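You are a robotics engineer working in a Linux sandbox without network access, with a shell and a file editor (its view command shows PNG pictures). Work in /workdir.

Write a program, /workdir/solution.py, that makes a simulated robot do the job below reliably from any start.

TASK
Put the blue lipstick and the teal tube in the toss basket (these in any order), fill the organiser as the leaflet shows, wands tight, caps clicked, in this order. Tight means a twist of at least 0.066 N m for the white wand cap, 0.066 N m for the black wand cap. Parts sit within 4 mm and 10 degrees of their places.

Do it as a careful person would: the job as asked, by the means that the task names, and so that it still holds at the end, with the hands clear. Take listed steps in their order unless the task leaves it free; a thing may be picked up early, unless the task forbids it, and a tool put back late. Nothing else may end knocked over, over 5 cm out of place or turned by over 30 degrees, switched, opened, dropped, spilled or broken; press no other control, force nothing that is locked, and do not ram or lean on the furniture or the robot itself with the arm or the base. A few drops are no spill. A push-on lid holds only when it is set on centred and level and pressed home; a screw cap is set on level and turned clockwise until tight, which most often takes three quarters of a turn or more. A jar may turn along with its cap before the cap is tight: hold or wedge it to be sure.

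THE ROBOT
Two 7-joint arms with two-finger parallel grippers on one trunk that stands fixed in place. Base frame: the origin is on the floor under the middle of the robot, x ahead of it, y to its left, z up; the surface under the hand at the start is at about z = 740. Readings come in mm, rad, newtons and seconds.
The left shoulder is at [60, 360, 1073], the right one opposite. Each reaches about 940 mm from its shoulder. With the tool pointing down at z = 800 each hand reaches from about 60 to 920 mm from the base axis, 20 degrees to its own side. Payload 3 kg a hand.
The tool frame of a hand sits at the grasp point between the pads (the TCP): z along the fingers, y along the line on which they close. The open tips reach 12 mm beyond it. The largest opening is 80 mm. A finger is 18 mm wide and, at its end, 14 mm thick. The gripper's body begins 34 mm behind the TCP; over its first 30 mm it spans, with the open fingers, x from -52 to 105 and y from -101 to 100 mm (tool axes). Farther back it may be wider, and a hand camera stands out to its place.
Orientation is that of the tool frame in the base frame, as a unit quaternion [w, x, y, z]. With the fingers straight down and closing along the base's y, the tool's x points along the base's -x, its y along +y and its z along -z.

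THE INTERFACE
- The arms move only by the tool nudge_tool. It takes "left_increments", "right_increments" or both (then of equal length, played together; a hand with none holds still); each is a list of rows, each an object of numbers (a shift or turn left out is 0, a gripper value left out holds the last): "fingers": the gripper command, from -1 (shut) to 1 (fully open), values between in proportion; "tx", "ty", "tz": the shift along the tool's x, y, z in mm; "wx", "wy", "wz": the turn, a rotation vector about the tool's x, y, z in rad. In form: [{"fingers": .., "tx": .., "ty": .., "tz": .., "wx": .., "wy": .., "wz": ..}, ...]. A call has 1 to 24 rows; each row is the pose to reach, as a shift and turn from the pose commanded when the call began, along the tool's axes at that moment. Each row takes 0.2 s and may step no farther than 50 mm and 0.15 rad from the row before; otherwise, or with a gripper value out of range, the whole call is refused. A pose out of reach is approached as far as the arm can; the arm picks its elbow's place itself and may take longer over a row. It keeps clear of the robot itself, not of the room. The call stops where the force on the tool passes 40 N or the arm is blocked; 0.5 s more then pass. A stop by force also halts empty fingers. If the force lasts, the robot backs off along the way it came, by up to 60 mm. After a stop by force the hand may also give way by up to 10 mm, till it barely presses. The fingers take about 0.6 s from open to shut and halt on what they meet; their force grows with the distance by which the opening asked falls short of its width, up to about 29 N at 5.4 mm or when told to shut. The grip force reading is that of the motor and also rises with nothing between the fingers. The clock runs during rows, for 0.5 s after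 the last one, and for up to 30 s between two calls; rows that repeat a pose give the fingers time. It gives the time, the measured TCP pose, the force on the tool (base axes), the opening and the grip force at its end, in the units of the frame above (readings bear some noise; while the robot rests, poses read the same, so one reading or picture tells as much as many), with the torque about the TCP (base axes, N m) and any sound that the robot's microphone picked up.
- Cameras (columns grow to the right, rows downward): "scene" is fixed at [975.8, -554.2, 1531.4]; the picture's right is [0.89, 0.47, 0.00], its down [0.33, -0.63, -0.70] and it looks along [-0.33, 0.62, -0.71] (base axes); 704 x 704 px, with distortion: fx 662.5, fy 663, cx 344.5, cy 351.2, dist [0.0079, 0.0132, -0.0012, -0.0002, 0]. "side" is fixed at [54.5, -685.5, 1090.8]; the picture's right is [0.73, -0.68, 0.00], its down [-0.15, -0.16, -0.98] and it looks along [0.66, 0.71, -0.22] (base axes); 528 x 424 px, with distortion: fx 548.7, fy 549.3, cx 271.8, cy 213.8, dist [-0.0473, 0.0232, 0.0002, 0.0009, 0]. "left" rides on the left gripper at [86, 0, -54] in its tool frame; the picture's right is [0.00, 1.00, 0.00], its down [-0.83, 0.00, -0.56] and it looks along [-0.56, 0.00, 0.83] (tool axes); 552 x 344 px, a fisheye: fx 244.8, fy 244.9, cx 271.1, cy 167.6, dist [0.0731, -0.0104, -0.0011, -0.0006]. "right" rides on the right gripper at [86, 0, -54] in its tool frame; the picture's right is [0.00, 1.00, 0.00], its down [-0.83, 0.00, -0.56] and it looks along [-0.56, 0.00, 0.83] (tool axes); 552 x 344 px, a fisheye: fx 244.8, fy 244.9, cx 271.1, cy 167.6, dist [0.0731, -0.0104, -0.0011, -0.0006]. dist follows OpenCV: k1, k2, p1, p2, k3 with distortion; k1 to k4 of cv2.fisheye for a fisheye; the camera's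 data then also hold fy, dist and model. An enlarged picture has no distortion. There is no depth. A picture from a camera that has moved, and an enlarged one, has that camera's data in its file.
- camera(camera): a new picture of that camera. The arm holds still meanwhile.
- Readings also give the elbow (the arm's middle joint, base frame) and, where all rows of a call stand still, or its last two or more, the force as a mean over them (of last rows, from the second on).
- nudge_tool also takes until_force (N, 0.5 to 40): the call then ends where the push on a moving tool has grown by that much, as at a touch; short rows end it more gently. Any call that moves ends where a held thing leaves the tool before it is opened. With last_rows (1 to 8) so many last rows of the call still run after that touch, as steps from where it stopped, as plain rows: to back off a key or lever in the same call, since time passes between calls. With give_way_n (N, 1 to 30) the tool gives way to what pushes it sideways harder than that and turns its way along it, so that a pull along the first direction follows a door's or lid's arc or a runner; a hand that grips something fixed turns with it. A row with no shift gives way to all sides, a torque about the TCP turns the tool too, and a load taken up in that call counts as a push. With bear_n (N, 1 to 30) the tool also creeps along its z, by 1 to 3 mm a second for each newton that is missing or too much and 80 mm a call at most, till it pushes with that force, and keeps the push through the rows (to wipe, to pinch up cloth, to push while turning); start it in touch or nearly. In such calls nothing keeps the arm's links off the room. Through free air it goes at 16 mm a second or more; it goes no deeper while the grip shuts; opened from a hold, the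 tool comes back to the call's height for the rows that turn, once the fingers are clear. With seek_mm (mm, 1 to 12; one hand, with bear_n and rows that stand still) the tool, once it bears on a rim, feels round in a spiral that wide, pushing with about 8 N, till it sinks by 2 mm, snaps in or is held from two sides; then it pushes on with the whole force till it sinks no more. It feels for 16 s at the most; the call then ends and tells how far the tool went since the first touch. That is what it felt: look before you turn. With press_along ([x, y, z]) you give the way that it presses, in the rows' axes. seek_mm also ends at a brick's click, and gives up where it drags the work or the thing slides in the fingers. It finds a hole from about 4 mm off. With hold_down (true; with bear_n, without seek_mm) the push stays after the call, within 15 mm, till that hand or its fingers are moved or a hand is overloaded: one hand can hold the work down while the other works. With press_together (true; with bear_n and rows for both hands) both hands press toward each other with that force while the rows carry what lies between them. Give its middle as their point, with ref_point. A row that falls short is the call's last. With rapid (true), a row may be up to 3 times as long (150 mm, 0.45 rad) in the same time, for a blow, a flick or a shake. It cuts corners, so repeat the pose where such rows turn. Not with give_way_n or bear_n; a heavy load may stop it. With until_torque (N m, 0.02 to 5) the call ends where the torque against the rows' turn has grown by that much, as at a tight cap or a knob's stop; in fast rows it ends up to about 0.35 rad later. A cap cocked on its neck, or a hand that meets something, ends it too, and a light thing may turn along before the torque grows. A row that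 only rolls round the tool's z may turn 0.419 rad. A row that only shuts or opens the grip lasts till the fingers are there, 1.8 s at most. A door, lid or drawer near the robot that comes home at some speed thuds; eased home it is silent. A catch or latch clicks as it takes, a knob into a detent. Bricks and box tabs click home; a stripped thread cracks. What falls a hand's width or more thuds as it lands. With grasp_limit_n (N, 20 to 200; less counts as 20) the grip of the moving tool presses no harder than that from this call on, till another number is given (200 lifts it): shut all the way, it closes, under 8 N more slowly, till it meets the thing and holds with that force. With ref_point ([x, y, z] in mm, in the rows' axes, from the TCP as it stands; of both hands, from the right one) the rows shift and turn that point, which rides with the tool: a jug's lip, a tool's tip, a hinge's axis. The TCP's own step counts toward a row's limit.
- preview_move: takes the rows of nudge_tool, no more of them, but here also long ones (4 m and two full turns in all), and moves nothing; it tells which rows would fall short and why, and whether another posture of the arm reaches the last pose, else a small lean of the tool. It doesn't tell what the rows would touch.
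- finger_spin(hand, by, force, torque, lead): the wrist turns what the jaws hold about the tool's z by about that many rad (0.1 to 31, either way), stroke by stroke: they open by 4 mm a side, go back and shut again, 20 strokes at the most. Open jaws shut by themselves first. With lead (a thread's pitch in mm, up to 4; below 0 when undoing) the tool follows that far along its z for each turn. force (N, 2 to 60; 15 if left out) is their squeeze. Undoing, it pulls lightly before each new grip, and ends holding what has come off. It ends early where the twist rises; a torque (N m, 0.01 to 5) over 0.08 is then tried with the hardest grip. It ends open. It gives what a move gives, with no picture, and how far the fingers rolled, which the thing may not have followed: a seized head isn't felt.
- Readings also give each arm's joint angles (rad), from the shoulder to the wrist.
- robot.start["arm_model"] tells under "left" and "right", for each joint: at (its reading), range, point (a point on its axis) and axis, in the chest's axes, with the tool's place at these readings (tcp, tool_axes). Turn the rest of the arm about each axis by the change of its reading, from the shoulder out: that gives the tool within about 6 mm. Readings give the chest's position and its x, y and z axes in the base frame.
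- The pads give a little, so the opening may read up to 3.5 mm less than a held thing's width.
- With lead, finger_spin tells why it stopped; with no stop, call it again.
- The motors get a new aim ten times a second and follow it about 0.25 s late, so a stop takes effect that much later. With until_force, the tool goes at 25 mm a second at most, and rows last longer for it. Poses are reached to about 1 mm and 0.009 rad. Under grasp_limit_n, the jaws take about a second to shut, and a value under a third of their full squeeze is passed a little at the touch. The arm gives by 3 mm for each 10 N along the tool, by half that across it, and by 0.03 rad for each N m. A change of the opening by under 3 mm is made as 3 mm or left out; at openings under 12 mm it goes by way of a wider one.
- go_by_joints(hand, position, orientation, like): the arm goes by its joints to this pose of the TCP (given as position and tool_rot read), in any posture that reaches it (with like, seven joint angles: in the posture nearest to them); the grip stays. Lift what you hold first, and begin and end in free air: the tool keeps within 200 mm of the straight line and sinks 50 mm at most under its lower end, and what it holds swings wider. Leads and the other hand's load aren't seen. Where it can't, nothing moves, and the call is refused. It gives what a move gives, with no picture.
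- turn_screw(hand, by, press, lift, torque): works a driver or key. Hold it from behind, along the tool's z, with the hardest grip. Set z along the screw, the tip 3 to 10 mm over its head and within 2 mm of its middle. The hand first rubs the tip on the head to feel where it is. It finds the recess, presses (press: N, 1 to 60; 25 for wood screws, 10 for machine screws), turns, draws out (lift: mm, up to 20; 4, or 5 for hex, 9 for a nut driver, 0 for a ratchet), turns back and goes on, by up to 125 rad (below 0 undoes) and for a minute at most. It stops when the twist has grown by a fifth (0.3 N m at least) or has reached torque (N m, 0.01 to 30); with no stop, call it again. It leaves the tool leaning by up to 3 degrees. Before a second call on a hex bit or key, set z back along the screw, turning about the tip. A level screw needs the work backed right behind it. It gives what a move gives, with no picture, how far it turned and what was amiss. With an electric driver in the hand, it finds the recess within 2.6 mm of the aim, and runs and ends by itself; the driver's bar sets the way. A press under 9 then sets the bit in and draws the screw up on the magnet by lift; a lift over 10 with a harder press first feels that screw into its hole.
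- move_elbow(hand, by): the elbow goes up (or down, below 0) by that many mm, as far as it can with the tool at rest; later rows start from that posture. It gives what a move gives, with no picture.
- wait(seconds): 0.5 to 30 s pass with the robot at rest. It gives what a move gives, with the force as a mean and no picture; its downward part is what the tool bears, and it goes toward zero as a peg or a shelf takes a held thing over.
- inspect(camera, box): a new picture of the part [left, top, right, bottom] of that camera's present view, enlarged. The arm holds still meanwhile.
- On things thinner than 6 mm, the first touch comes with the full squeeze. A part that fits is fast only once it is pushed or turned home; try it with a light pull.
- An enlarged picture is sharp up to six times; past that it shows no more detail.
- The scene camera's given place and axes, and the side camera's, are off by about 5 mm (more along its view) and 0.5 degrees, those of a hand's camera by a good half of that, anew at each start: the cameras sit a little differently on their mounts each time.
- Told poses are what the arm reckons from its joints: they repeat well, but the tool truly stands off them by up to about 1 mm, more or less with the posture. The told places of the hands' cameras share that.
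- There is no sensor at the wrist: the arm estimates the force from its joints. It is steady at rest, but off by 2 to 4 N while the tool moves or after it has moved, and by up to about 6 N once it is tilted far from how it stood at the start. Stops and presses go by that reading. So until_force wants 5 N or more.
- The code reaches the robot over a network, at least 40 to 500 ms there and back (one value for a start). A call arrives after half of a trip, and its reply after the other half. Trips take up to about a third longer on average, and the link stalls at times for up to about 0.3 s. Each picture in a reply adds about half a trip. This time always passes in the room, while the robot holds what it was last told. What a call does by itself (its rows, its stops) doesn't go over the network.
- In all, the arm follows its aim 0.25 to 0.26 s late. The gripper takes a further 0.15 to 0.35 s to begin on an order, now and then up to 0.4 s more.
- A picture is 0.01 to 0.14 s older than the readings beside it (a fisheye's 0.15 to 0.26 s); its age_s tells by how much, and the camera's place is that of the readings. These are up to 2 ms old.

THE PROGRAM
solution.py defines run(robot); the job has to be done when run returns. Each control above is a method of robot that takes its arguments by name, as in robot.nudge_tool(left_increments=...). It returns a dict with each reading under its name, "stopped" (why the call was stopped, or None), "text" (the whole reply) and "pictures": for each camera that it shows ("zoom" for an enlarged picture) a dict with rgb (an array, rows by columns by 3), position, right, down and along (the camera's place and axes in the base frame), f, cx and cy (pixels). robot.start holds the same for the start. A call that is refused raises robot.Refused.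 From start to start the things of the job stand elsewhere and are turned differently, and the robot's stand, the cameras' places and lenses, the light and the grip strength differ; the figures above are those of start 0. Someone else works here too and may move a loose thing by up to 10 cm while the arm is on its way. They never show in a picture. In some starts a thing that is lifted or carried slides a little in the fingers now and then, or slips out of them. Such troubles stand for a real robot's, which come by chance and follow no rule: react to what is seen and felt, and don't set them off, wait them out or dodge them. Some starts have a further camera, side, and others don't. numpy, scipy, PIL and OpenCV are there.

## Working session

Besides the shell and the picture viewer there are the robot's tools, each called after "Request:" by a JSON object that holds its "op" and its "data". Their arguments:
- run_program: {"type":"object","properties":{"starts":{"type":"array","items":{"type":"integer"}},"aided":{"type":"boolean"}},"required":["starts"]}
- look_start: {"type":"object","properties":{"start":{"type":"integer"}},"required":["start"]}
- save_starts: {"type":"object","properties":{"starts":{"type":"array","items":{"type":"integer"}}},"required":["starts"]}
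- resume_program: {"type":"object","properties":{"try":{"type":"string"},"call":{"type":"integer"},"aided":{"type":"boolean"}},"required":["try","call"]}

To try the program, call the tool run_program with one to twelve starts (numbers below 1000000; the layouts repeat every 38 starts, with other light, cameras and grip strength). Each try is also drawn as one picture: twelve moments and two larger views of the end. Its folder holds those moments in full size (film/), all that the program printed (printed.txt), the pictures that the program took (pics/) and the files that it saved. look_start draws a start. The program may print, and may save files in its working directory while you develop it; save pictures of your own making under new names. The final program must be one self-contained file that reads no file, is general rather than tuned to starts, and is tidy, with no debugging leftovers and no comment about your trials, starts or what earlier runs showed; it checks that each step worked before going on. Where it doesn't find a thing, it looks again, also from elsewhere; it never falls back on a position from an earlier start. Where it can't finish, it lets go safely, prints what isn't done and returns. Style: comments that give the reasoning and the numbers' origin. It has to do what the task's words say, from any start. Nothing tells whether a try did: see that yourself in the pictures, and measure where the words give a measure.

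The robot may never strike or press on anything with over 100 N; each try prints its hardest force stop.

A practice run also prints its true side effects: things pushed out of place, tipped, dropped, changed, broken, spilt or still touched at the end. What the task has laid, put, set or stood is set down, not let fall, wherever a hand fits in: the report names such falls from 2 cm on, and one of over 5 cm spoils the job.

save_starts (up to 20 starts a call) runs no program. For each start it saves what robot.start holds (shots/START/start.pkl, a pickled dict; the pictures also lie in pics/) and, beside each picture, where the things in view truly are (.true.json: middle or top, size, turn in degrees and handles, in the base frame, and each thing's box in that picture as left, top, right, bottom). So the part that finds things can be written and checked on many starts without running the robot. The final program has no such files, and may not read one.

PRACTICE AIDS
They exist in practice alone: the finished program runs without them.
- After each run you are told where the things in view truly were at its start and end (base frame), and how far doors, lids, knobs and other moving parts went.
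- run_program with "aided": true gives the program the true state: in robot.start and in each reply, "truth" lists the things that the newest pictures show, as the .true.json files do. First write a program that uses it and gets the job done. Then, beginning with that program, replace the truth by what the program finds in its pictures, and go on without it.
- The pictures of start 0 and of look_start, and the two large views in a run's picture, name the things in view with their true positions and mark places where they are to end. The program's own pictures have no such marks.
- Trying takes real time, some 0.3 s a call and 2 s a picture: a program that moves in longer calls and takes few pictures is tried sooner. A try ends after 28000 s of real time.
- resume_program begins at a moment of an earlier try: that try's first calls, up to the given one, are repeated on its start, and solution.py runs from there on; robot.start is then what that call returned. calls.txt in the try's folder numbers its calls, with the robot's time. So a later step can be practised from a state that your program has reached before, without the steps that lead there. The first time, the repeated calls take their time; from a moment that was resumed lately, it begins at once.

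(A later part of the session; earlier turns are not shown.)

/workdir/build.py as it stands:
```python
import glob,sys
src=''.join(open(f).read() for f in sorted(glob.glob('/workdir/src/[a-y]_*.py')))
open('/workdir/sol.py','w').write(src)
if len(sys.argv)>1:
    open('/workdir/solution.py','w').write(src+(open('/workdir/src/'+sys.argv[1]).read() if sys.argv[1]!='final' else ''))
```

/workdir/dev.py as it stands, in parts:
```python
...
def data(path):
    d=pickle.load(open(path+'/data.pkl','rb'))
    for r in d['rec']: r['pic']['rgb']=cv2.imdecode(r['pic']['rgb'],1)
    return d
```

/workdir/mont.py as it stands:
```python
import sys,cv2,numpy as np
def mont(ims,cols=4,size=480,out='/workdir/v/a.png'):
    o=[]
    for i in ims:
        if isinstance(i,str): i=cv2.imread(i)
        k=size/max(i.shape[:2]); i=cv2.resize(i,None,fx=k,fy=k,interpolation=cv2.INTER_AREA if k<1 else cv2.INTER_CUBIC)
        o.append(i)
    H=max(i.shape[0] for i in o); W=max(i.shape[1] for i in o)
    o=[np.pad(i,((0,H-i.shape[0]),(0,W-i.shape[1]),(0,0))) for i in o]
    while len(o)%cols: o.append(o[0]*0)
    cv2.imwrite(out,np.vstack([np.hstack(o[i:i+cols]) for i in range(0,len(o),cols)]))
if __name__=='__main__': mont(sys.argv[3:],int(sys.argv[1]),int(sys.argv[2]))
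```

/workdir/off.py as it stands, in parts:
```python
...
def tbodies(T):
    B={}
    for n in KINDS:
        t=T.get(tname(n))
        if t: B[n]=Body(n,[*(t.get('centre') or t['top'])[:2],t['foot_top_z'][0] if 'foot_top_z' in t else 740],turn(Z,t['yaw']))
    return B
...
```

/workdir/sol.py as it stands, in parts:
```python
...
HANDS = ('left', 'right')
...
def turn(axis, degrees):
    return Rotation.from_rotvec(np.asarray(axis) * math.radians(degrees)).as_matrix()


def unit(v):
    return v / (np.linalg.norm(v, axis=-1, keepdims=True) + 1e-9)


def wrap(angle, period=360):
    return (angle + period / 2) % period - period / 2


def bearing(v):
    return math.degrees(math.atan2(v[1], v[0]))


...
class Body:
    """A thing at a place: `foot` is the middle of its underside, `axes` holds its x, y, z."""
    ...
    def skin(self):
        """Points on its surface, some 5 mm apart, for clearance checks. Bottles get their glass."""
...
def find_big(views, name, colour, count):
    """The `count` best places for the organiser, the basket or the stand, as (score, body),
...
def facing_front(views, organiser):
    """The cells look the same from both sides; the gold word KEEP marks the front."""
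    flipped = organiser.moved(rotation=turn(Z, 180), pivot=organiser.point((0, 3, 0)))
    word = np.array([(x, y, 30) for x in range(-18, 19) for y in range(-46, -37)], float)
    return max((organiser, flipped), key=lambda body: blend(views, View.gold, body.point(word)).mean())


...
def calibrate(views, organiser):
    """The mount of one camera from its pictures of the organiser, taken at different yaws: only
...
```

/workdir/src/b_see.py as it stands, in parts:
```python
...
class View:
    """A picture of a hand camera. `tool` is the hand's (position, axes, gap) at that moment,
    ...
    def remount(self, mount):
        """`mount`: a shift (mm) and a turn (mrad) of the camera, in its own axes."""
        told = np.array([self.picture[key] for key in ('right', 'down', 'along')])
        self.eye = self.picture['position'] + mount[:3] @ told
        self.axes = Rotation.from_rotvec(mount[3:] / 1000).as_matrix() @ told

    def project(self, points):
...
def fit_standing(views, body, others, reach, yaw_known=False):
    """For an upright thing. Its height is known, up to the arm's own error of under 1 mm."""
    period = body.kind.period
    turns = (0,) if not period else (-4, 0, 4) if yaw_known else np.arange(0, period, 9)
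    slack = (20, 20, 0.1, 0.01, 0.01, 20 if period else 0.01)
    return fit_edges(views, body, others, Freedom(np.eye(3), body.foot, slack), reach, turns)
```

```bash
cd /workdir; cat > src/d_arm.py <<'E'


# ----------------------------------------------------------------------------- the arms
# The fingers point down. `yaw` turns the hand about the vertical (at 0 the camera is on the
# robot's side and the fingers close along y); it is not wrapped, as the wrist can't turn
# endlessly. `tilt` leans the fingers away from the camera's side, about the line they close on.
class Pose(namedtuple('Pose', 'position yaw tilt')):
    @property
    def axes(self):
        return turn(Z, self.yaw) @ np.diag([-1.0, 1, -1]) @ turn(Y, -self.tilt)

    def shifted(self, shift):
        return Pose(self.position + shift, self.yaw, self.tilt)

    def at_height(self, z):
        return self.shifted((z - self.position[2]) * Z)

    def towards(self, other, step=45, angle=7.5):
        """Poses on the way to the other; the steps keep under a row's 50 mm and 0.15 rad."""
        count = max(1, math.ceil(max(np.linalg.norm(other.position - self.position) / step,
                                     math.hypot(other.yaw - self.yaw, other.tilt - self.tilt) / angle)))
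        return [Pose(*(a + (b - a) * i / count for a, b in zip(self, other))) for i in range(1, count + 1)]


class Arm:
    """One arm with its hand and its camera."""
    STRETCH = 704  # shoulder to wrist: 719 by the arm's model, less a margin from the straight elbow

    def __init__(self, robot, hand):
        self.robot, self.hand, self.side = robot, hand, 1 if hand == 'left' else -1
        start = robot.start
        self.shoulder = start['chest position'] + np.array(start['arm_model'][hand]['point'][0]) @ start['chest axes']
        self.pose = Pose(None, 0.0, 0.0)
        self.read(start)
        self.mount = np.zeros(6)
        self.held = None  # the thing in the fingers, as a Body in tool axes
        picture = start['pictures'][hand]
        self.white = np.median(picture['rgb'][40:220, 120:430].reshape(-1, 3), 0)  # mostly table
        self.lens = self.view(picture)

    def read(self, reply):
        w, *xyz = reply[f'{self.hand}_tool_rot']
        self.axes = Rotation.from_quat([*xyz, w]).as_matrix()
        self.gap = reply[f'{self.hand}_finger_gap']
        yaw = self.pose.yaw + wrap(bearing(self.axes[:, 1]) - 90 - self.pose.yaw)
        tilt = math.degrees(math.atan2(-self.axes[2, 0], -self.axes[2, 2]))
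        self.pose = Pose(np.array(reply[f'{self.hand}_position'], float), yaw, tilt)
        self.reply = reply
        return reply

    def yaw_limits(self, position, tilt=0):
        """The last joint turns 119 degrees to the arm's own side and 209 to the other, counted
        from the way the arm points. The margin is for the elbow, which the arm places itself."""
        middle, half = bearing(position - self.shoulder) - 45 * self.side, 164 - 18 - abs(tilt) / 3
        return middle - half, middle + half

    def stretch(self, pose):
        """The wrist is 207 behind the TCP and 88 off the tool's axis, towards the shoulder."""
        line = pose.position - self.shoulder
        along = line @ pose.axes[:, 2]
        return math.hypot(along - 207, math.sqrt(max(line @ line - along ** 2, 0)) - 88)

    def reaches(self, pose):
        low, high = self.yaw_limits(pose.position, pose.tilt)
        return low <= pose.yaw <= high and 260 < self.stretch(pose) < self.STRETCH

    def follow(self, poses, gap=None, rest=0, **options):
        """Goes through the poses, then rests for so many rows. Rows are taken from the measured
        pose, so that each move also takes out what the one before it missed."""
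        poses = list(poses) + [poses[-1]] * rest
        while poses:
            count = sum(abs(p.yaw - self.pose.yaw) < 165 for p in poses[:24])  # a row's turn is under half a turn
            rows = []
            for pose in poses[:count]:
                shift = (pose.position - self.pose.position) @ self.axes
                rotation = Rotation.from_matrix(self.axes.T @ pose.axes).as_rotvec()
                rows.append(dict(zip(('tx', 'ty', 'tz', 'wx', 'wy', 'wz'), map(float, (*shift, *rotation)))))
            if gap is not None:
                rows[0]['fingers'] = gap / 40 - 1
            last, poses = poses[count - 1], poses[count:]
            self.read(self.robot.nudge_tool(**{f'{self.hand}_increments': rows}, **options))
            if self.reply['stopped']:
                break
            if poses:  # go on from where it really is
                poses = self.pose.towards(poses[0]) + poses[1:] if last is not poses[0] else poses
        return self.reply

    def go(self, pose, step=45, angle=7.5, **options):
        return self.follow(self.pose.towards(pose, step, angle), **options)

    def set_gap(self, gap, **options):
        row = {'fingers': gap / 40 - 1}
        return self.read(self.robot.nudge_tool(**{f'{self.hand}_increments': [row, row]}, **options))

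    def view(self, picture):
        return View(picture, (self.pose.position, self.axes, self.gap), self.white, self.mount)

    def look(self):
        return self.view(self.robot.camera(camera=self.hand)['pictures'][self.hand])

    def pixels(self, points, pose=None):
        """Where the points would be in the camera's whole picture."""
        position, axes = (pose.position, pose.axes) if pose else (self.pose.position, self.axes)
        self.lens.remount(self.mount)
        return self.lens.project(self.lens.tool[0] + (points - position) @ axes @ self.lens.tool[1].T)

    def eye(self, pose):
        return pose.position + pose.axes @ ((self.lens.eye - self.lens.tool[0]) @ self.lens.tool[1])

    def zoom(self, points, margin=12):
        """An enlarged picture of the points; a box under a sixth of the picture adds no detail."""
        pixels, size = self.pixels(points), np.array(self.lens.rgb.shape[1::-1])
        half = int(np.clip(np.ptp(pixels, axis=0).max() / 2 + margin, size[0] / 12, size[1] / 2 - 1))
        u, v = np.clip((pixels.min(0) + pixels.max(0)) / 2, half, size - half).astype(int).tolist()
        box = [u - half, v - half, u + half, v + half]
        return self.view(self.robot.inspect(camera=self.hand, box=box)['pictures']['zoom'])

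    def to_room(self, body, pose=None):
        position, axes = (pose.position, pose.axes) if pose else (self.pose.position, self.axes)
        return Body(body.name, position + axes @ body.foot, axes @ body.axes)

    def to_tool(self, body):
        return Body(body.name, (body.foot - self.pose.position) @ self.axes, self.axes.T @ body.axes)
E
cat > src/z_collect.py <<'E'


def log(*a): print(*a,file=open('log.txt','a'))
def run(robot):
    import pickle
    A={h:Arm(robot,h) for h in HANDS}; rec=[]; T={t['name']:t for t in robot.start['truth']}
    def keep(kind,a,v,name=None):
        p=dict(v.picture); p['rgb']=cv2.imencode('.png',p['rgb'])[1]
        for t in a.reply.get('truth',[]): T[t['name']]=t
        rec.append(dict(kind=kind,hand=a.hand,pic=p,tool=v.tool,white=a.white,name=name))
    def go(a,p,**k):
        r=a.go(p,rest=2,**k); log(a.hand,p.position.round(),round(p.yaw),p.tilt,'err',(a.pose.position-p.position).round(1),round(a.pose.yaw-p.yaw,1),round(a.pose.tilt-p.tilt,1),'stretch',round(a.stretch(p)),r['stopped'],r[a.hand+'_joint angles'],r['clock'])
    P=lambda x,y,z,yaw=0,tilt=0: Pose(np.array([x,y,z],float),yaw,tilt)
    go(A['right'],P(350,-430,1020))
    for h,S in(('left',[(470,130,0),(700,130,0),(750,330,-90),(750,330,90),(700,440,0),(470,440,0)]),('right',[(470,-270,0),(700,-270,0),(750,-150,-90),(750,-150,90),(700,-30,0),(470,-30,0)])):
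        a=A[h]
        for x,y,yaw in S:
            go(a,P(x,y,1000,yaw)); keep('survey',a,a.look())
        go(a,P(350,430*a.side,1020))
    T.update({t['name']:t for t in robot.camera(camera='scene')['truth']})
    o=T['marble organiser']; O=Body('organiser',[*o['centre'][:2],740],turn(Z,o['yaw']))
    names=[n for n in T if n not in('marble organiser','toss basket')]
    rng=np.random.default_rng(int(o['centre'][0]*1000+o['centre'][1]))
    for h in HANDS:
        a=A[h]; d=(O.foot-a.shoulder)*[1,1,0]; c=a.shoulder+unit(d)*min(np.linalg.norm(d)-10,740)
        for dy,z in((-70,940),(0,1000),(70,940)):
            go(a,P(c[0],c[1],z,bearing(d)+dy)); keep('calib',a,a.zoom(O.skin(),6))
        mine=[n for n in names if np.linalg.norm((T[n]['centre']-a.shoulder)[:2])<740 and T[n]['centre'][0]<790 and (T[n]['centre'][1]>60)==(h=='left')]
        for n in rng.permutation(mine)[:3]:
            c=np.array(T[n]['centre']); b=bearing(c-a.shoulder)
            for dy,z in((-90,900),(0,880),(90,900)):
                go(a,P(c[0],c[1],z,b+dy),gap=40); keep('close',a,a.zoom(np.array([[*c[:2],T[n]['foot_top_z'][0]],[*c[:2],T[n]['foot_top_z'][1]]]),35),str(n))
        go(a,a.pose.at_height(1000)); go(a,P(350,430*a.side,1020))
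    pickle.dump(dict(rec=rec,T=T),open('data.pkl','wb'))
E
python build.py z_collect.py; python -c "import solution"
```

```text
(no output)
```

Request:
{"op": "run_program", "data": {"starts": [41,43,45,47,54,57,63,66,70,73], "aided": true}}

```text
start 41: the program ran to its end; ended at 187 s after 86 calls; force stops 0; side effects: none; picture: runs/013_start41/film.png
truly, at the start (base frame, mm): blue lipstick middle [433.0, -22.0, 770.0], turned 109.0 degrees; toss basket top [608.0, -315.0, 742.0], turned -90.0 degrees; teal tube middle [725.0, 251.0, 781.0], turned -53.0 degrees; marble organiser middle [601.0, -49.0, 755.0], turned -179.0 degrees; gold satin lipstick middle [544.0, 355.0, 774.0], turned -108.0 degrees; black satin lipstick middle [747.0, -19.0, 774.0], turned -163.0 degrees; red satin lipstick middle [544.0, 81.0, 774.0], turned 151.0 degrees; green satin lipstick middle [677.0, 97.0, 778.0], turned -68.0 degrees; pink lip cream middle [483.0, 33.0, 773.0], turned -35.0 degrees; orange lip cream middle [652.0, -134.0, 789.0], turned -76.0 degrees; purple lip cream middle [686.0, -291.0, 773.0], turned -23.0 degrees; brown lip cream middle [594.0, -183.0, 789.0], turned -90.0 degrees; gold lipstick cap middle [441.0, 189.0, 762.0], turned -174.0 degrees; black lipstick cap middle [481.0, -119.0, 762.0], turned -115.0 degrees; red lipstick cap middle [529.0, 165.0, 762.0], turned 154.0 degrees; white wand cap middle [700.0, -193.0, 795.0], turned -93.0 degrees
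truly, at the end (base frame, mm): blue lipstick middle [433.0, -22.0, 770.0], turned 109.0 degrees; toss basket top [608.0, -315.0, 742.0], turned -90.0 degrees; teal tube middle [725.0, 251.0, 781.0], turned -53.0 degrees; marble organiser middle [601.0, -49.0, 755.0], turned -179.0 degrees; gold satin lipstick middle [544.0, 355.0, 774.0], turned -108.0 degrees; black satin lipstick middle [747.0, -19.0, 774.0], turned -163.0 degrees; red satin lipstick middle [544.0, 81.0, 774.0], turned 151.0 degrees; green satin lipstick middle [677.0, 97.0, 778.0], turned -68.0 degrees; pink lip cream middle [483.0, 33.0, 773.0], turned -35.0 degrees; orange lip cream middle [652.0, -134.0, 789.0], turned -76.0 degrees; purple lip cream middle [686.0, -291.0, 773.0], turned -23.0 degrees; brown lip cream middle [594.0, -183.0, 789.0], turned -90.0 degrees; gold lipstick cap middle [441.0, 189.0, 762.0], turned -174.0 degrees; black lipstick cap middle [481.0, -119.0, 762.0], turned -115.0 degrees; red lipstick cap middle [529.0, 165.0, 762.0], turned 154.0 degrees; white wand cap middle [700.0, -193.0, 795.0], turned -93.0 degrees

start 43: the program ran to its end; ended at 188 s after 87 calls; force stops 0; side effects: none; picture: runs/013_start43/film.png
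truly, at the start (base frame, mm): blue lipstick middle [558.0, -87.0, 770.0], turned 155.0 degrees; toss basket top [658.0, -365.0, 742.0], turned -90.0 degrees; teal tube middle [799.0, 251.0, 781.0], turned -59.0 degrees; marble organiser middle [763.0, 53.0, 755.0], turned -176.0 degrees; gold satin lipstick middle [600.0, 63.0, 774.0], turned -150.0 degrees; black satin lipstick middle [705.0, 171.0, 774.0], turned 167.0 degrees; red satin lipstick middle [624.0, -57.0, 774.0], turned -137.0 degrees; green satin lipstick middle [800.0, 169.0, 778.0], turned -118.0 degrees; pink lip cream middle [791.0, -252.0, 773.0], turned -119.0 degrees; orange lip cream middle [731.0, -110.0, 789.0], turned -113.0 degrees; purple lip cream middle [822.0, -73.0, 773.0], turned -3.0 degrees; brown lip cream middle [666.0, -204.0, 789.0], turned -58.0 degrees; gold lipstick cap middle [780.0, -108.0, 762.0], turned 85.0 degrees; black lipstick cap middle [646.0, 218.0, 762.0], turned 41.0 degrees; red lipstick cap middle [664.0, 305.0, 762.0], turned 177.0 degrees; white wand cap middle [755.0, -159.0, 795.0], turned -100.0 degrees
truly, at the end (base frame, mm): blue lipstick middle [558.0, -87.0, 770.0], turned 155.0 degrees; toss basket top [658.0, -365.0, 742.0], turned -90.0 degrees; teal tube middle [799.0, 251.0, 781.0], turned -59.0 degrees; marble organiser middle [763.0, 53.0, 755.0], turned -176.0 degrees; gold satin lipstick middle [600.0, 63.0, 774.0], turned -150.0 degrees; black satin lipstick middle [705.0, 171.0, 774.0], turned 167.0 degrees; red satin lipstick middle [624.0, -57.0, 774.0], turned -137.0 degrees; green satin lipstick middle [800.0, 169.0, 778.0], turned -118.0 degrees; pink lip cream middle [791.0, -252.0, 773.0], turned -119.0 degrees; orange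 lip cream middle [731.0, -110.0, 789.0], turned -113.0 degrees; purple lip cream middle [822.0, -73.0, 773.0], turned -3.0 degrees; brown lip cream middle [666.0, -204.0, 789.0], turned -58.0 degrees; gold lipstick cap middle [780.0, -108.0, 762.0], turned 85.0 degrees; black lipstick cap middle [646.0, 218.0, 762.0], turned 41.0 degrees; red lipstick cap middle [664.0, 305.0, 762.0], turned 177.0 degrees; white wand cap middle [755.0, -159.0, 795.0], turned -100.0 degrees

start 45: the program ran to its end; ended at 158 s after 86 calls; force stops 0; side effects: none; picture: runs/013_start45/film.png
truly, at the start (base frame, mm): blue lipstick middle [635.0, 145.0, 770.0], turned -84.0 degrees; toss basket top [708.0, -165.0, 742.0], turned -90.0 degrees; teal tube middle [691.0, 415.0, 781.0], turned -97.0 degrees; marble organiser middle [803.0, 186.0, 755.0], turned 4.0 degrees; gold satin lipstick middle [590.0, 137.0, 774.0], turned 96.0 degrees; black satin lipstick middle [744.0, 363.0, 774.0], turned 58.0 degrees; red satin lipstick middle [662.0, 44.0, 774.0], turned -70.0 degrees; green satin lipstick middle [758.0, 88.0, 778.0], turned -170.0 degrees; pink lip cream middle [604.0, -138.0, 773.0], turned -125.0 degrees; orange lip cream middle [761.0, 19.0, 789.0], turned -94.0 degrees; purple lip cream middle [866.0, -24.0, 773.0], turned 1.0 degrees; brown lip cream middle [645.0, -21.0, 789.0], turned -95.0 degrees; gold lipstick cap middle [708.0, 470.0, 762.0], turned 172.0 degrees; black lipstick cap middle [880.0, 518.0, 762.0], turned -93.0 degrees; red lipstick cap middle [618.0, 564.0, 762.0], turned 114.0 degrees; white wand cap middle [816.0, -19.0, 795.0], turned -89.0 degrees
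truly, at the end (base frame, mm): blue lipstick middle [635.0, 145.0, 770.0], turned -84.0 degrees; toss basket top [708.0, -165.0, 742.0], turned -90.0 degrees; teal tube middle [691.0, 415.0, 781.0], turned -97.0 degrees; marble organiser middle [803.0, 186.0, 755.0], turned 4.0 degrees; gold satin lipstick middle [590.0, 137.0, 774.0], turned 96.0 degrees; black satin lipstick middle [744.0, 363.0, 774.0], turned 58.0 degrees; red satin lipstick middle [662.0, 44.0, 774.0], turned -70.0 degrees; green satin lipstick middle [758.0, 88.0, 778.0], turned -170.0 degrees; pink lip cream middle [604.0, -138.0, 773.0], turned -125.0 degrees; orange lip cream middle [761.0, 19.0, 789.0], turned -94.0 degrees; purple lip cream middle [866.0, -24.0, 773.0], turned 1.0 degrees; brown lip cream middle [645.0, -21.0, 789.0], turned -95.0 degrees; gold lipstick cap middle [708.0, 470.0, 762.0], turned 172.0 degrees; black lipstick cap middle [880.0, 518.0, 762.0], turned -93.0 degrees; red lipstick cap middle [618.0, 564.0, 762.0], turned 114.0 degrees; white wand cap middle [816.0, -19.0, 795.0], turned -89.0 degrees

start 47: the program ran to its end; ended at 173 s after 86 calls; force stops 0; side effects: none; picture: runs/013_start47/film.png
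truly, at the start (base frame, mm): blue lipstick middle [577.0, 231.0, 770.0], turned 176.0 degrees; toss basket top [608.0, -265.0, 742.0], turned -90.0 degrees; teal tube middle [734.0, 361.0, 781.0], turned -95.0 degrees; marble organiser middle [685.0, 61.0, 755.0], turned -83.0 degrees; gold satin lipstick middle [752.0, 424.0, 774.0], turned -81.0 degrees; black satin lipstick middle [692.0, 191.0, 774.0], turned -24.0 degrees; red satin lipstick middle [625.0, 283.0, 774.0], turned 160.0 degrees; green satin lipstick middle [501.0, 128.0, 778.0], turned 51.0 degrees; pink lip cream middle [776.0, -162.0, 773.0], turned -132.0 degrees; orange lip cream middle [702.0, -63.0, 789.0], turned -77.0 degrees; purple lip cream middle [768.0, -110.0, 773.0], turned 66.0 degrees; brown lip cream middle [536.0, -46.0, 789.0], turned -103.0 degrees; gold lipstick cap middle [589.0, 93.0, 762.0], turned -119.0 degrees; black lipstick cap middle [531.0, 323.0, 762.0], turned -79.0 degrees; red lipstick cap middle [576.0, 153.0, 762.0], turned -163.0 degrees; white wand cap middle [713.0, -122.0, 795.0], turned -89.0 degrees
truly, at the end (base frame, mm): blue lipstick middle [577.0, 231.0, 770.0], turned 176.0 degrees; toss basket top [608.0, -265.0, 742.0], turned -90.0 degrees; teal tube middle [734.0, 361.0, 781.0], turned -95.0 degrees; marble organiser middle [685.0, 61.0, 755.0], turned -83.0 degrees; gold satin lipstick middle [752.0, 424.0, 774.0], turned -81.0 degrees; black satin lipstick middle [692.0, 191.0, 774.0], turned -24.0 degrees; red satin lipstick middle [625.0, 283.0, 774.0], turned 160.0 degrees; green satin lipstick middle [501.0, 128.0, 778.0], turned 51.0 degrees; pink lip cream middle [776.0, -162.0, 773.0], turned -132.0 degrees; orange lip cream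 middle [702.0, -63.0, 789.0], turned -77.0 degrees; purple lip cream middle [768.0, -110.0, 773.0], turned 66.0 degrees; brown lip cream middle [536.0, -46.0, 789.0], turned -103.0 degrees; gold lipstick cap middle [589.0, 93.0, 762.0], turned -119.0 degrees; black lipstick cap middle [531.0, 323.0, 762.0], turned -79.0 degrees; red lipstick cap middle [576.0, 153.0, 762.0], turned -163.0 degrees; white wand cap middle [713.0, -122.0, 795.0], turned -89.0 degrees

start 54: the program ran to its end; ended at 143 s after 72 calls; force stops 0; side effects: none; picture: runs/013_start54/film.png
truly, at the start (base frame, mm): blue lipstick middle [627.0, 224.0, 770.0], turned 137.0 degrees; toss basket top [688.0, -185.0, 742.0], turned 176.0 degrees; teal tube middle [731.0, 429.0, 781.0], turned -42.0 degrees; marble organiser middle [806.0, 154.0, 755.0], turned 180.0 degrees; gold satin lipstick middle [653.0, 297.0, 774.0], turned 80.0 degrees; black satin lipstick middle [780.0, 244.0, 774.0], turned 94.0 degrees; red satin lipstick middle [647.0, 125.0, 774.0], turned -29.0 degrees; green satin lipstick middle [836.0, 310.0, 778.0], turned 0.0 degrees; pink lip cream middle [892.0, 67.0, 773.0], turned 169.0 degrees; orange lip cream middle [619.0, -22.0, 789.0], turned -87.0 degrees; purple lip cream middle [591.0, 105.0, 773.0], turned -40.0 degrees; brown lip cream middle [792.0, 33.0, 789.0], turned -94.0 degrees; gold lipstick cap middle [839.0, 357.0, 762.0], turned 33.0 degrees; black lipstick cap middle [681.0, 225.0, 762.0], turned 81.0 degrees; red lipstick cap middle [821.0, 438.0, 762.0], turned -100.0 degrees; white wand cap middle [850.0, -52.0, 795.0], turned -85.0 degrees
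truly, at the end (base frame, mm): blue lipstick middle [627.0, 224.0, 770.0], turned 137.0 degrees; toss basket top [688.0, -185.0, 742.0], turned 176.0 degrees; teal tube middle [731.0, 429.0, 781.0], turned -42.0 degrees; marble organiser middle [806.0, 154.0, 755.0], turned 180.0 degrees; gold satin lipstick middle [653.0, 297.0, 774.0], turned 80.0 degrees; black satin lipstick middle [780.0, 244.0, 774.0], turned 94.0 degrees; red satin lipstick middle [647.0, 125.0, 774.0], turned -29.0 degrees; green satin lipstick middle [836.0, 310.0, 778.0], turned 0.0 degrees; pink lip cream middle [892.0, 67.0, 773.0], turned 169.0 degrees; orange lip cream middle [619.0, -22.0, 789.0], turned -87.0 degrees; purple lip cream middle [591.0, 105.0, 773.0], turned -40.0 degrees; brown lip cream middle [792.0, 33.0, 789.0], turned -94.0 degrees; gold lipstick cap middle [839.0, 357.0, 762.0], turned 33.0 degrees; black lipstick cap middle [681.0, 225.0, 762.0], turned 81.0 degrees; red lipstick cap middle [821.0, 438.0, 762.0], turned -100.0 degrees; white wand cap middle [850.0, -52.0, 795.0], turned -85.0 degrees

start 57: the program ran to its end; ended at 161 s after 87 calls; force stops 0; side effects: none; picture: runs/013_start57/film.png
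truly, at the start (base frame, mm): blue lipstick middle [764.0, 266.0, 770.0], turned 62.0 degrees; toss basket top [596.0, -241.0, 742.0], turned 19.0 degrees; teal tube middle [641.0, 338.0, 781.0], turned -109.0 degrees; marble organiser middle [549.0, 53.0, 755.0], turned -85.0 degrees; gold satin lipstick middle [808.0, 56.0, 774.0], turned -98.0 degrees; black satin lipstick middle [780.0, 98.0, 774.0], turned -12.0 degrees; red satin lipstick middle [609.0, 201.0, 774.0], turned -14.0 degrees; green satin lipstick middle [658.0, 279.0, 778.0], turned 11.0 degrees; pink lip cream middle [707.0, -21.0, 773.0], turned -12.0 degrees; orange lip cream middle [776.0, -9.0, 789.0], turned -95.0 degrees; purple lip cream middle [638.0, -69.0, 773.0], turned -41.0 degrees; brown lip cream middle [723.0, -185.0, 789.0], turned -58.0 degrees; gold lipstick cap middle [389.0, 251.0, 762.0], turned 17.0 degrees; black lipstick cap middle [764.0, 308.0, 762.0], turned 109.0 degrees; red lipstick cap middle [479.0, 339.0, 762.0], turned 143.0 degrees; white wand cap middle [765.0, -79.0, 795.0], turned -81.0 degrees
truly, at the end (base frame, mm): blue lipstick middle [764.0, 266.0, 770.0], turned 62.0 degrees; toss basket top [596.0, -241.0, 742.0], turned 19.0 degrees; teal tube middle [641.0, 338.0, 781.0], turned -109.0 degrees; marble organiser middle [549.0, 53.0, 755.0], turned -85.0 degrees; gold satin lipstick middle [808.0, 56.0, 774.0], turned -98.0 degrees; black satin lipstick middle [780.0, 98.0, 774.0], turned -12.0 degrees; red satin lipstick middle [609.0, 201.0, 774.0], turned -14.0 degrees; green satin lipstick middle [658.0, 279.0, 778.0], turned 11.0 degrees; pink lip cream middle [707.0, -21.0, 773.0], turned -12.0 degrees; orange lip cream middle [776.0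, -9.0, 789.0], turned -95.0 degrees; purple lip cream middle [638.0, -69.0, 773.0], turned -41.0 degrees; brown lip cream middle [723.0, -185.0, 789.0], turned -58.0 degrees; gold lipstick cap middle [389.0, 251.0, 762.0], turned 17.0 degrees; black lipstick cap middle [764.0, 308.0, 762.0], turned 109.0 degrees; red lipstick cap middle [479.0, 339.0, 762.0], turned 143.0 degrees; white wand cap middle [765.0, -79.0, 795.0], turned -81.0 degrees

start 63: the program ran to its end; ended at 156 s after 86 calls; force stops 0; side effects: none; picture: runs/013_start63/film.png
truly, at the start (base frame, mm): blue lipstick middle [538.0, 94.0, 770.0], turned -180.0 degrees; toss basket top [658.0, -265.0, 742.0], turned -90.0 degrees; teal tube middle [716.0, 361.0, 781.0], turned -56.0 degrees; marble organiser middle [661.0, 18.0, 755.0], turned -2.0 degrees; gold satin lipstick middle [633.0, 288.0, 774.0], turned 151.0 degrees; black satin lipstick middle [773.0, 301.0, 774.0], turned -128.0 degrees; red satin lipstick middle [545.0, 273.0, 774.0], turned -108.0 degrees; green satin lipstick middle [501.0, 370.0, 778.0], turned -44.0 degrees; pink lip cream middle [568.0, -113.0, 773.0], turned 171.0 degrees; orange lip cream middle [623.0, -97.0, 789.0], turned -68.0 degrees; purple lip cream middle [615.0, 140.0, 773.0], turned -7.0 degrees; brown lip cream middle [676.0, -82.0, 789.0], turned -56.0 degrees; gold lipstick cap middle [764.0, 172.0, 762.0], turned -141.0 degrees; black lipstick cap middle [809.0, -36.0, 762.0], turned -170.0 degrees; red lipstick cap middle [706.0, 166.0, 762.0], turned 177.0 degrees; white wand cap middle [799.0, -132.0, 795.0], turned -97.0 degrees
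truly, at the end (base frame, mm): blue lipstick middle [538.0, 94.0, 770.0], turned -180.0 degrees; toss basket top [658.0, -265.0, 742.0], turned -90.0 degrees; teal tube middle [716.0, 361.0, 781.0], turned -56.0 degrees; marble organiser middle [661.0, 18.0, 755.0], turned -2.0 degrees; gold satin lipstick middle [633.0, 288.0, 774.0], turned 151.0 degrees; black satin lipstick middle [773.0, 301.0, 774.0], turned -128.0 degrees; red satin lipstick middle [545.0, 273.0, 774.0], turned -108.0 degrees; green satin lipstick middle [501.0, 370.0, 778.0], turned -44.0 degrees; pink lip cream middle [568.0, -113.0, 773.0], turned 171.0 degrees; orange lip cream middle [623.0, -97.0, 789.0], turned -68.0 degrees; purple lip cream middle [615.0, 140.0, 773.0], turned -7.0 degrees; brown lip cream middle [676.0, -82.0, 789.0], turned -56.0 degrees; gold lipstick cap middle [764.0, 172.0, 762.0], turned -141.0 degrees; black lipstick cap middle [809.0, -36.0, 762.0], turned -170.0 degrees; red lipstick cap middle [706.0, 166.0, 762.0], turned 177.0 degrees; white wand cap middle [799.0, -132.0, 795.0], turned -97.0 degrees

start 66: the program ran to its end; ended at 161 s after 87 calls; force stops 0; side effects: none; picture: runs/013_start66/film.png
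truly, at the start (base frame, mm): blue lipstick middle [745.0, 273.0, 770.0], turned -52.0 degrees; toss basket top [574.0, -202.0, 742.0], turned -103.0 degrees; teal tube middle [802.0, 196.0, 781.0], turned -66.0 degrees; marble organiser middle [823.0, 10.0, 755.0], turned 87.0 degrees; gold satin lipstick middle [726.0, 215.0, 774.0], turned 159.0 degrees; black satin lipstick middle [707.0, 337.0, 774.0], turned 116.0 degrees; red satin lipstick middle [612.0, 102.0, 774.0], turned -57.0 degrees; green satin lipstick middle [647.0, 197.0, 778.0], turned 109.0 degrees; pink lip cream middle [693.0, 55.0, 773.0], turned -40.0 degrees; orange lip cream middle [620.0, -35.0, 789.0], turned -100.0 degrees; purple lip cream middle [676.0, -161.0, 773.0], turned 136.0 degrees; brown lip cream middle [727.0, -86.0, 789.0], turned -57.0 degrees; gold lipstick cap middle [662.0, 4.0, 762.0], turned 46.0 degrees; black lipstick cap middle [832.0, 245.0, 762.0], turned 31.0 degrees; red lipstick cap middle [593.0, 283.0, 762.0], turned -121.0 degrees; white wand cap middle [792.0, -180.0, 795.0], turned -90.0 degrees
truly, at the end (base frame, mm): blue lipstick middle [745.0, 273.0, 770.0], turned -52.0 degrees; toss basket top [574.0, -202.0, 742.0], turned -103.0 degrees; teal tube middle [802.0, 196.0, 781.0], turned -66.0 degrees; marble organiser middle [823.0, 10.0, 755.0], turned 87.0 degrees; gold satin lipstick middle [726.0, 215.0, 774.0], turned 159.0 degrees; black satin lipstick middle [707.0, 337.0, 774.0], turned 116.0 degrees; red satin lipstick middle [612.0, 102.0, 774.0], turned -57.0 degrees; green satin lipstick middle [647.0, 197.0, 778.0], turned 109.0 degrees; pink lip cream middle [693.0, 55.0, 773.0], turned -40.0 degrees; orange lip cream middle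 [620.0, -35.0, 789.0], turned -100.0 degrees; purple lip cream middle [676.0, -161.0, 773.0], turned 136.0 degrees; brown lip cream middle [727.0, -86.0, 789.0], turned -57.0 degrees; gold lipstick cap middle [662.0, 4.0, 762.0], turned 46.0 degrees; black lipstick cap middle [832.0, 245.0, 762.0], turned 31.0 degrees; red lipstick cap middle [593.0, 283.0, 762.0], turned -121.0 degrees; white wand cap middle [792.0, -180.0, 795.0], turned -90.0 degrees

start 70: the program ran to its end; ended at 179 s after 86 calls; force stops 0; side effects: none; picture: runs/013_start70/film.png
truly, at the start (base frame, mm): blue lipstick middle [557.0, 307.0, 770.0], turned 73.0 degrees; toss basket top [658.0, -265.0, 742.0], turned -90.0 degrees; teal tube middle [732.0, 336.0, 781.0], turned -68.0 degrees; marble organiser middle [765.0, 100.0, 755.0], turned 66.0 degrees; gold satin lipstick middle [567.0, 143.0, 774.0], turned -35.0 degrees; black satin lipstick middle [687.0, 272.0, 774.0], turned -42.0 degrees; red satin lipstick middle [472.0, 2.0, 774.0], turned 27.0 degrees; green satin lipstick middle [684.0, 353.0, 778.0], turned 23.0 degrees; pink lip cream middle [757.0, -157.0, 773.0], turned -34.0 degrees; orange lip cream middle [625.0, -47.0, 789.0], turned -108.0 degrees; purple lip cream middle [568.0, 50.0, 773.0], turned 4.0 degrees; brown lip cream middle [633.0, -129.0, 789.0], turned -120.0 degrees; gold lipstick cap middle [855.0, 430.0, 762.0], turned -106.0 degrees; black lipstick cap middle [504.0, 103.0, 762.0], turned 73.0 degrees; red lipstick cap middle [648.0, 88.0, 762.0], turned 171.0 degrees; white wand cap middle [751.0, -57.0, 795.0], turned -78.0 degrees
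truly, at the end (base frame, mm): blue lipstick middle [557.0, 307.0, 770.0], turned 73.0 degrees; toss basket top [658.0, -265.0, 742.0], turned -90.0 degrees; teal tube middle [732.0, 336.0, 781.0], turned -68.0 degrees; marble organiser middle [765.0, 100.0, 755.0], turned 66.0 degrees; gold satin lipstick middle [567.0, 143.0, 774.0], turned -35.0 degrees; black satin lipstick middle [687.0, 272.0, 774.0], turned -42.0 degrees; red satin lipstick middle [472.0, 2.0, 774.0], turned 27.0 degrees; green satin lipstick middle [684.0, 353.0, 778.0], turned 23.0 degrees; pink lip cream middle [757.0, -157.0, 773.0], turned -34.0 degrees; orange lip cream middle [625.0, -47.0, 789.0], turned -108.0 degrees; purple lip cream middle [568.0, 50.0, 773.0], turned 4.0 degrees; brown lip cream middle [633.0, -129.0, 789.0], turned -120.0 degrees; gold lipstick cap middle [855.0, 430.0, 762.0], turned -106.0 degrees; black lipstick cap middle [504.0, 103.0, 762.0], turned 73.0 degrees; red lipstick cap middle [648.0, 88.0, 762.0], turned 171.0 degrees; white wand cap middle [751.0, -57.0, 795.0], turned -78.0 degrees

start 73: the program ran to its end; ended at 144 s after 78 calls; force stops 0; side effects: none; picture: runs/013_start73/film.png
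truly, at the start (base frame, mm): blue lipstick middle [569.0, 245.0, 770.0], turned 164.0 degrees; toss basket top [560.0, -147.0, 742.0], turned -115.0 degrees; teal tube middle [841.0, 278.0, 781.0], turned -75.0 degrees; marble organiser middle [625.0, 59.0, 755.0], turned 96.0 degrees; gold satin lipstick middle [800.0, 214.0, 774.0], turned 82.0 degrees; black satin lipstick middle [482.0, 37.0, 774.0], turned 64.0 degrees; red satin lipstick middle [787.0, 108.0, 774.0], turned -127.0 degrees; green satin lipstick middle [708.0, 262.0, 778.0], turned -111.0 degrees; pink lip cream middle [841.0, -130.0, 773.0], turned 79.0 degrees; orange lip cream middle [672.0, -95.0, 789.0], turned -87.0 degrees; purple lip cream middle [512.0, 143.0, 773.0], turned 32.0 degrees; brown lip cream middle [742.0, -33.0, 789.0], turned -115.0 degrees; gold lipstick cap middle [684.0, 406.0, 762.0], turned -73.0 degrees; black lipstick cap middle [815.0, -3.0, 762.0], turned 35.0 degrees; red lipstick cap middle [518.0, 290.0, 762.0], turned 44.0 degrees; white wand cap middle [755.0, -100.0, 795.0], turned -78.0 degrees
truly, at the end (base frame, mm): blue lipstick middle [569.0, 245.0, 770.0], turned 164.0 degrees; toss basket top [560.0, -147.0, 742.0], turned -115.0 degrees; teal tube middle [841.0, 278.0, 781.0], turned -75.0 degrees; marble organiser middle [625.0, 59.0, 755.0], turned 96.0 degrees; gold satin lipstick middle [800.0, 214.0, 774.0], turned 82.0 degrees; black satin lipstick middle [482.0, 37.0, 774.0], turned 64.0 degrees; red satin lipstick middle [787.0, 108.0, 774.0], turned -127.0 degrees; green satin lipstick middle [708.0, 262.0, 778.0], turned -111.0 degrees; pink lip cream middle [841.0, -130.0, 773.0], turned 79.0 degrees; orange lip cream middle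 [672.0, -95.0, 789.0], turned -87.0 degrees; purple lip cream middle [512.0, 143.0, 773.0], turned 32.0 degrees; brown lip cream middle [742.0, -33.0, 789.0], turned -115.0 degrees; gold lipstick cap middle [684.0, 406.0, 762.0], turned -73.0 degrees; black lipstick cap middle [815.0, -3.0, 762.0], turned 35.0 degrees; red lipstick cap middle [518.0, 290.0, 762.0], turned 44.0 degrees; white wand cap middle [755.0, -100.0, 795.0], turned -78.0 degrees
```

```bash
cd /workdir; export OMP_NUM_THREADS=1; cut -c1-170 runs/013_start66/log.txt | head -24; cat >> off.py <<'E'
def newviews(f,cal=True):
    d=data(f); M=pickle.load(open('mounts.pkl','rb'))
    for r in d['rec']: r['v']=View(r['pic'],r['tool'],r['white'],M.get((f,r['hand']),np.zeros(6)) if cal else np.zeros(6))
    return d
E
cat > t6.py <<'E'
from off import *
MM=pickle.load(open('mounts.pkl','rb'))
for f in sorted(glob.glob('runs/013*')):
    d=newviews(f,False); B=tbodies(d['T']); V=[r['v'] for r in d['rec'] if r['kind']=='survey']
    e=lambda b:'%s %.1f'%((b.foot-B[b.name].foot)[:2].round(1),wrap(b.yaw-B[b.name].yaw))
    o=find_big(V,'organiser','marble',2); s='%s org %.2f/%.2f'%(f[-2:],o[0][0],o[1][0]); o=o[0][1]
    for h in HANDS:
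        C=[r['v'] for r in d['rec'] if r['kind']=='calib' and r['hand']==h]
        try: m,o2=calibrate(C,o); o=facing_front(C,o2); s+=' | '+e(o)+str(m.round(1)); MM[f,h]=m
        except Trouble as t: s+=' FAIL '+str(t)[:20]; continue
        s+=str(np.array([fit_standing([c],o,[],3,True).quality for c in C]))
    print(s)
pickle.dump(MM,open('mounts.pkl','wb'))
E
python t6.py
```

```text
right [ 350. -430. 1020.] 0 0 err [-0.2  0.4 -0.4] 0.2 -0.0 stretch 261 None [-0.096, -0.775, -0.145, 2.89, -0.12, 1.025, -0.14] 2.2
left [ 470.  130. 1000.] 0 0 err [-0.3 -0.5  0.2] 0.0 -0.0 stretch 405 None [0.29, -0.14, 0.22, 2.424, 0.04, 0.855, 0.483] 3.8
left [ 700.  130. 1000.] 0 0 err [ 0.7  0.8 -0.5] 0.0 -0.0 stretch 607 None [0.225, 0.469, 0.141, 1.604, -0.073, 1.073, 0.387] 6.1
left [ 750.  330. 1000.] -90 0 err [-0.3  0.   0. ] 0.2 -0.1 stretch 618 None [-0.194, 0.518, 0.293, 1.546, -0.162, 1.103, -1.431] 9.7
left [ 750.  330. 1000.] 90 0 err [ 0.2 -0.3  0.4] 0.0 0.2 stretch 618 None [0.201, 0.508, -0.19, 1.546, 0.099, 1.098, 1.559] 16.4
left [ 700.  440. 1000.] 0 0 err [0.5 0.5 0.1] -0.1 -0.1 stretch 573 None [-0.106, 0.36, -0.021, 1.768, 0.007, 1.018, -0.133] 20.1
left [ 470.  440. 1000.] 0 0 err [-0.4 -0.8 -1. ] 0.0 -0.1 stretch 356 None [-0.138, -0.293, -0.056, 2.59, -0.017, 0.848, -0.18] 22.5
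left [ 350.  430. 1020.] 0 0 err [-0.2  0.  -0.1] -0.1 0.1 stretch 261 None [-0.173, -0.77, -0.066, 2.89, -0.054, 1.019, -0.194] 24.2
right [ 470. -270. 1000.] 0 0 err [ 0.4 -0.3  0.7] -0.5 -0.0 stretch 358 None [0.112, -0.29, 0.103, 2.581, 0.042, 0.848, 0.19] 26.2
right [ 700. -270. 1000.] 0 0 err [ 0.7 -0.3 -0.6] 0.2 0.0 stretch 574 None [0.075, 0.363, 0.072, 1.766, -0.024, 1.012, 0.152] 28.7
right [ 750. -150. 1000.] -90 0 err [-0.2  0.4  0.3] 0.0 0.2 stretch 647 None [0.387, 0.611, -0.122, 1.374, 0.07, 1.159, 1.831] 32.4
right [ 750. -150. 1000.] 90 0 err [-0.2 -0.1  0.5] 0.1 0.2 stretch 647 None [0.021, 0.639, 0.372, 1.372, -0.234, 1.175, -1.157] 39.2
right [ 700.  -30. 1000.] 0 0 err [-0.4 -0.3 -0.7] 0.1 0.1 stretch 646 None [0.361, 0.606, 0.15, 1.389, -0.091, 1.15, 0.522] 43.0
right [ 470.  -30. 1000.] 0 0 err [ 0.2 -0.2  0.6] 0.0 -0.1 stretch 458 None [0.435, 0.023, 0.243, 2.234, -0.009, 0.888, 0.684] 45.3
right [ 350. -430. 1020.] 0 0 err [-0.5  1.   0.4] 0.1 0.0 stretch 261 None [0.007, -0.792, -0.255, 2.885, -0.206, 1.042, -0.07] 48.4
left [732.  52. 940.] -95 0 err [1.4 1.7 0. ] 0.3 -0.0 stretch 656 None [0.286, 0.749, 0.199, 1.311, -0.152, 1.098, -1.143] 52.1
left [ 732.   52. 1000.] -25 0 err [0.4 0.1 0. ] -0.3 0.1 stretch 666 None [0.421, 0.684, 0.012, 1.25, -0.005, 1.208, -0.002] 55.3
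left [732.  52. 940.] 45 0 err [-0.5 -0.5  0. ] 0.3 0.2 stretch 656 None [0.56, 0.745, -0.18, 1.314, 0.133, 1.096, 1.161] 58.4
left [593. 283. 900.] -98 0 err [0.7 0.5 0.7] 0.0 0.1 stretch 452 None [-0.005, 0.23, 0.147, 2.26, -0.054, 0.651, -1.534] 63.6
left [593. 283. 880.] -8 0 err [-0.5 -0.1 -0.4] -0.3 -0.4 stretch 451 None [0.194, 0.271, -0.049, 2.264, 0.019, 0.613, -0.017] 67.1
left [593. 283. 900.] 82 0 err [0.7 0.1 0. ] 0.0 -0.2 stretch 452 None [0.394, 0.237, -0.25, 2.258, 0.101, 0.654, 1.499] 70.9
left [726. 215. 900.] -102 0 err [ 0.   0.5 -0.4] 0.5 -0.0 stretch 595 None [0.007, 0.609, 0.241, 1.669, -0.176, 0.885, -1.459] 77.6
left [726. 215. 880.] -12 0 err [-0.1  0.  -0.2] -0.1 -0.1 stretch 594 None [0.241, 0.628, -0.031, 1.67, 0.026, 0.846, -0.019] 81.2
left [726. 215. 900.] 78 0 err [ 0.1 -0.2  0. ] -0.2 0.1 stretch 595 None [0.48, 0.618, -0.311, 1.669, 0.229, 0.888, 1.433] 84.9
41 org 0.54/0.29 | [ 0.3 -0.6] -0.4[ 1.6 -0.2 -1.4 -3.3  3.8 -7.3][0.93 0.88 0.86] | [ 0.8 -0.4] -0.0[-1.1  1.   1.6 -2.1 -0.8 -1.5][0.85 0.88 0.91]
43 org 0.68/0.34 | [ 0.7 -0. ] -0.5[  1.    1.    1.1   2.5   7.  -14. ][0.89 0.92 0.92] | [-0.9  2.1] 0.2[ 0.2 -1.2  0.1  4.9  3.6  1.8][0.92 0.9  0.91]
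45 org 0.51/0.26 | [-0.1  0.5] 0.1[-2.2 -0.9 -1.6  1.  -1.3 -2.6][0.96 0.92 0.96] | [-3.   0.9] 1.0[ -1.5   0.2   1.8  -4.4 -14.3  11.5][0.96 0.96 0.96]
47 org 0.53/0.29 | [-0.9  0.2] -0.7[-2.5 -2.6 -2.9  2.8 -0.2 -1.8][0.88 0.95 0.95] | [ 0.5 -1.1] 0.1[ 0.9  0.6 -3.2 -4.6 -1.4 11.4][0.92 0.96 0.9 ]
54 org 0.61/0.32 | [-1.2 -0.1] 0.1[-1.1  1.   1.7 -0.8 -4.7 -0.8][0.96 0.95 0.96] | [-0.5 -0.8] -0.1[ 1.2  4.  -2.6 -2.4  0.8 -0.3][0.94 0.93 0.96]
57 org 0.55/0.29 | [ 0.3 -0.1] 0.3[ 1.1  1.3 -2.1  5.2  3.1  1.5][0.91 0.96 0.96] | [1.5 0.7] 0.0[ 1.8  2.4 -0.2  4.   2.8  6.3][0.95 0.96 0.87]
63 org 0.66/0.35 | [ 0.9 -0.7] -0.0[ 1.7 -1.5 -5.4 -5.2 -8.2 -5. ][0.96 0.94 0.95] | [1.6 0.3] 0.4[-2.5  1.8 -2.5 -3.6 -6.3 -2.3][0.92 0.92 0.96]
66 org 0.68/0.35 | [-0.6 -0.5] 0.3[-0.6 -1.8 -1.5  3.8  0.9  1.6][0.87 0.95 0.91] | [ 0.7 -1. ] -0.4[ 0.1 -2.   0.4  1.3 12.1 -9. ][0.94 0.96 0.94]
70 org 0.58/0.30 | [0.3 0.8] 0.6[-1.7  3.9 -1.5 -2.5 -3.4  7.5][0.92 0.94 0.89] | [ 4.5 -7.4] -5.4[  8.3   2.2   3.9  -4.5  48.2 -74.5][0.89 0.9  0.91]
73 org 0.66/0.34 | [0.3 0.2] -0.1[-0.3  0.1  3.4 -7.3 -0.7  9.4][0.91 0.92 0.93] | [-0.7  0.6] -0.2[ 1.5 -0.8  0.8 -0.6 -4.5  1.7][0.91 0.95 0.82]
```

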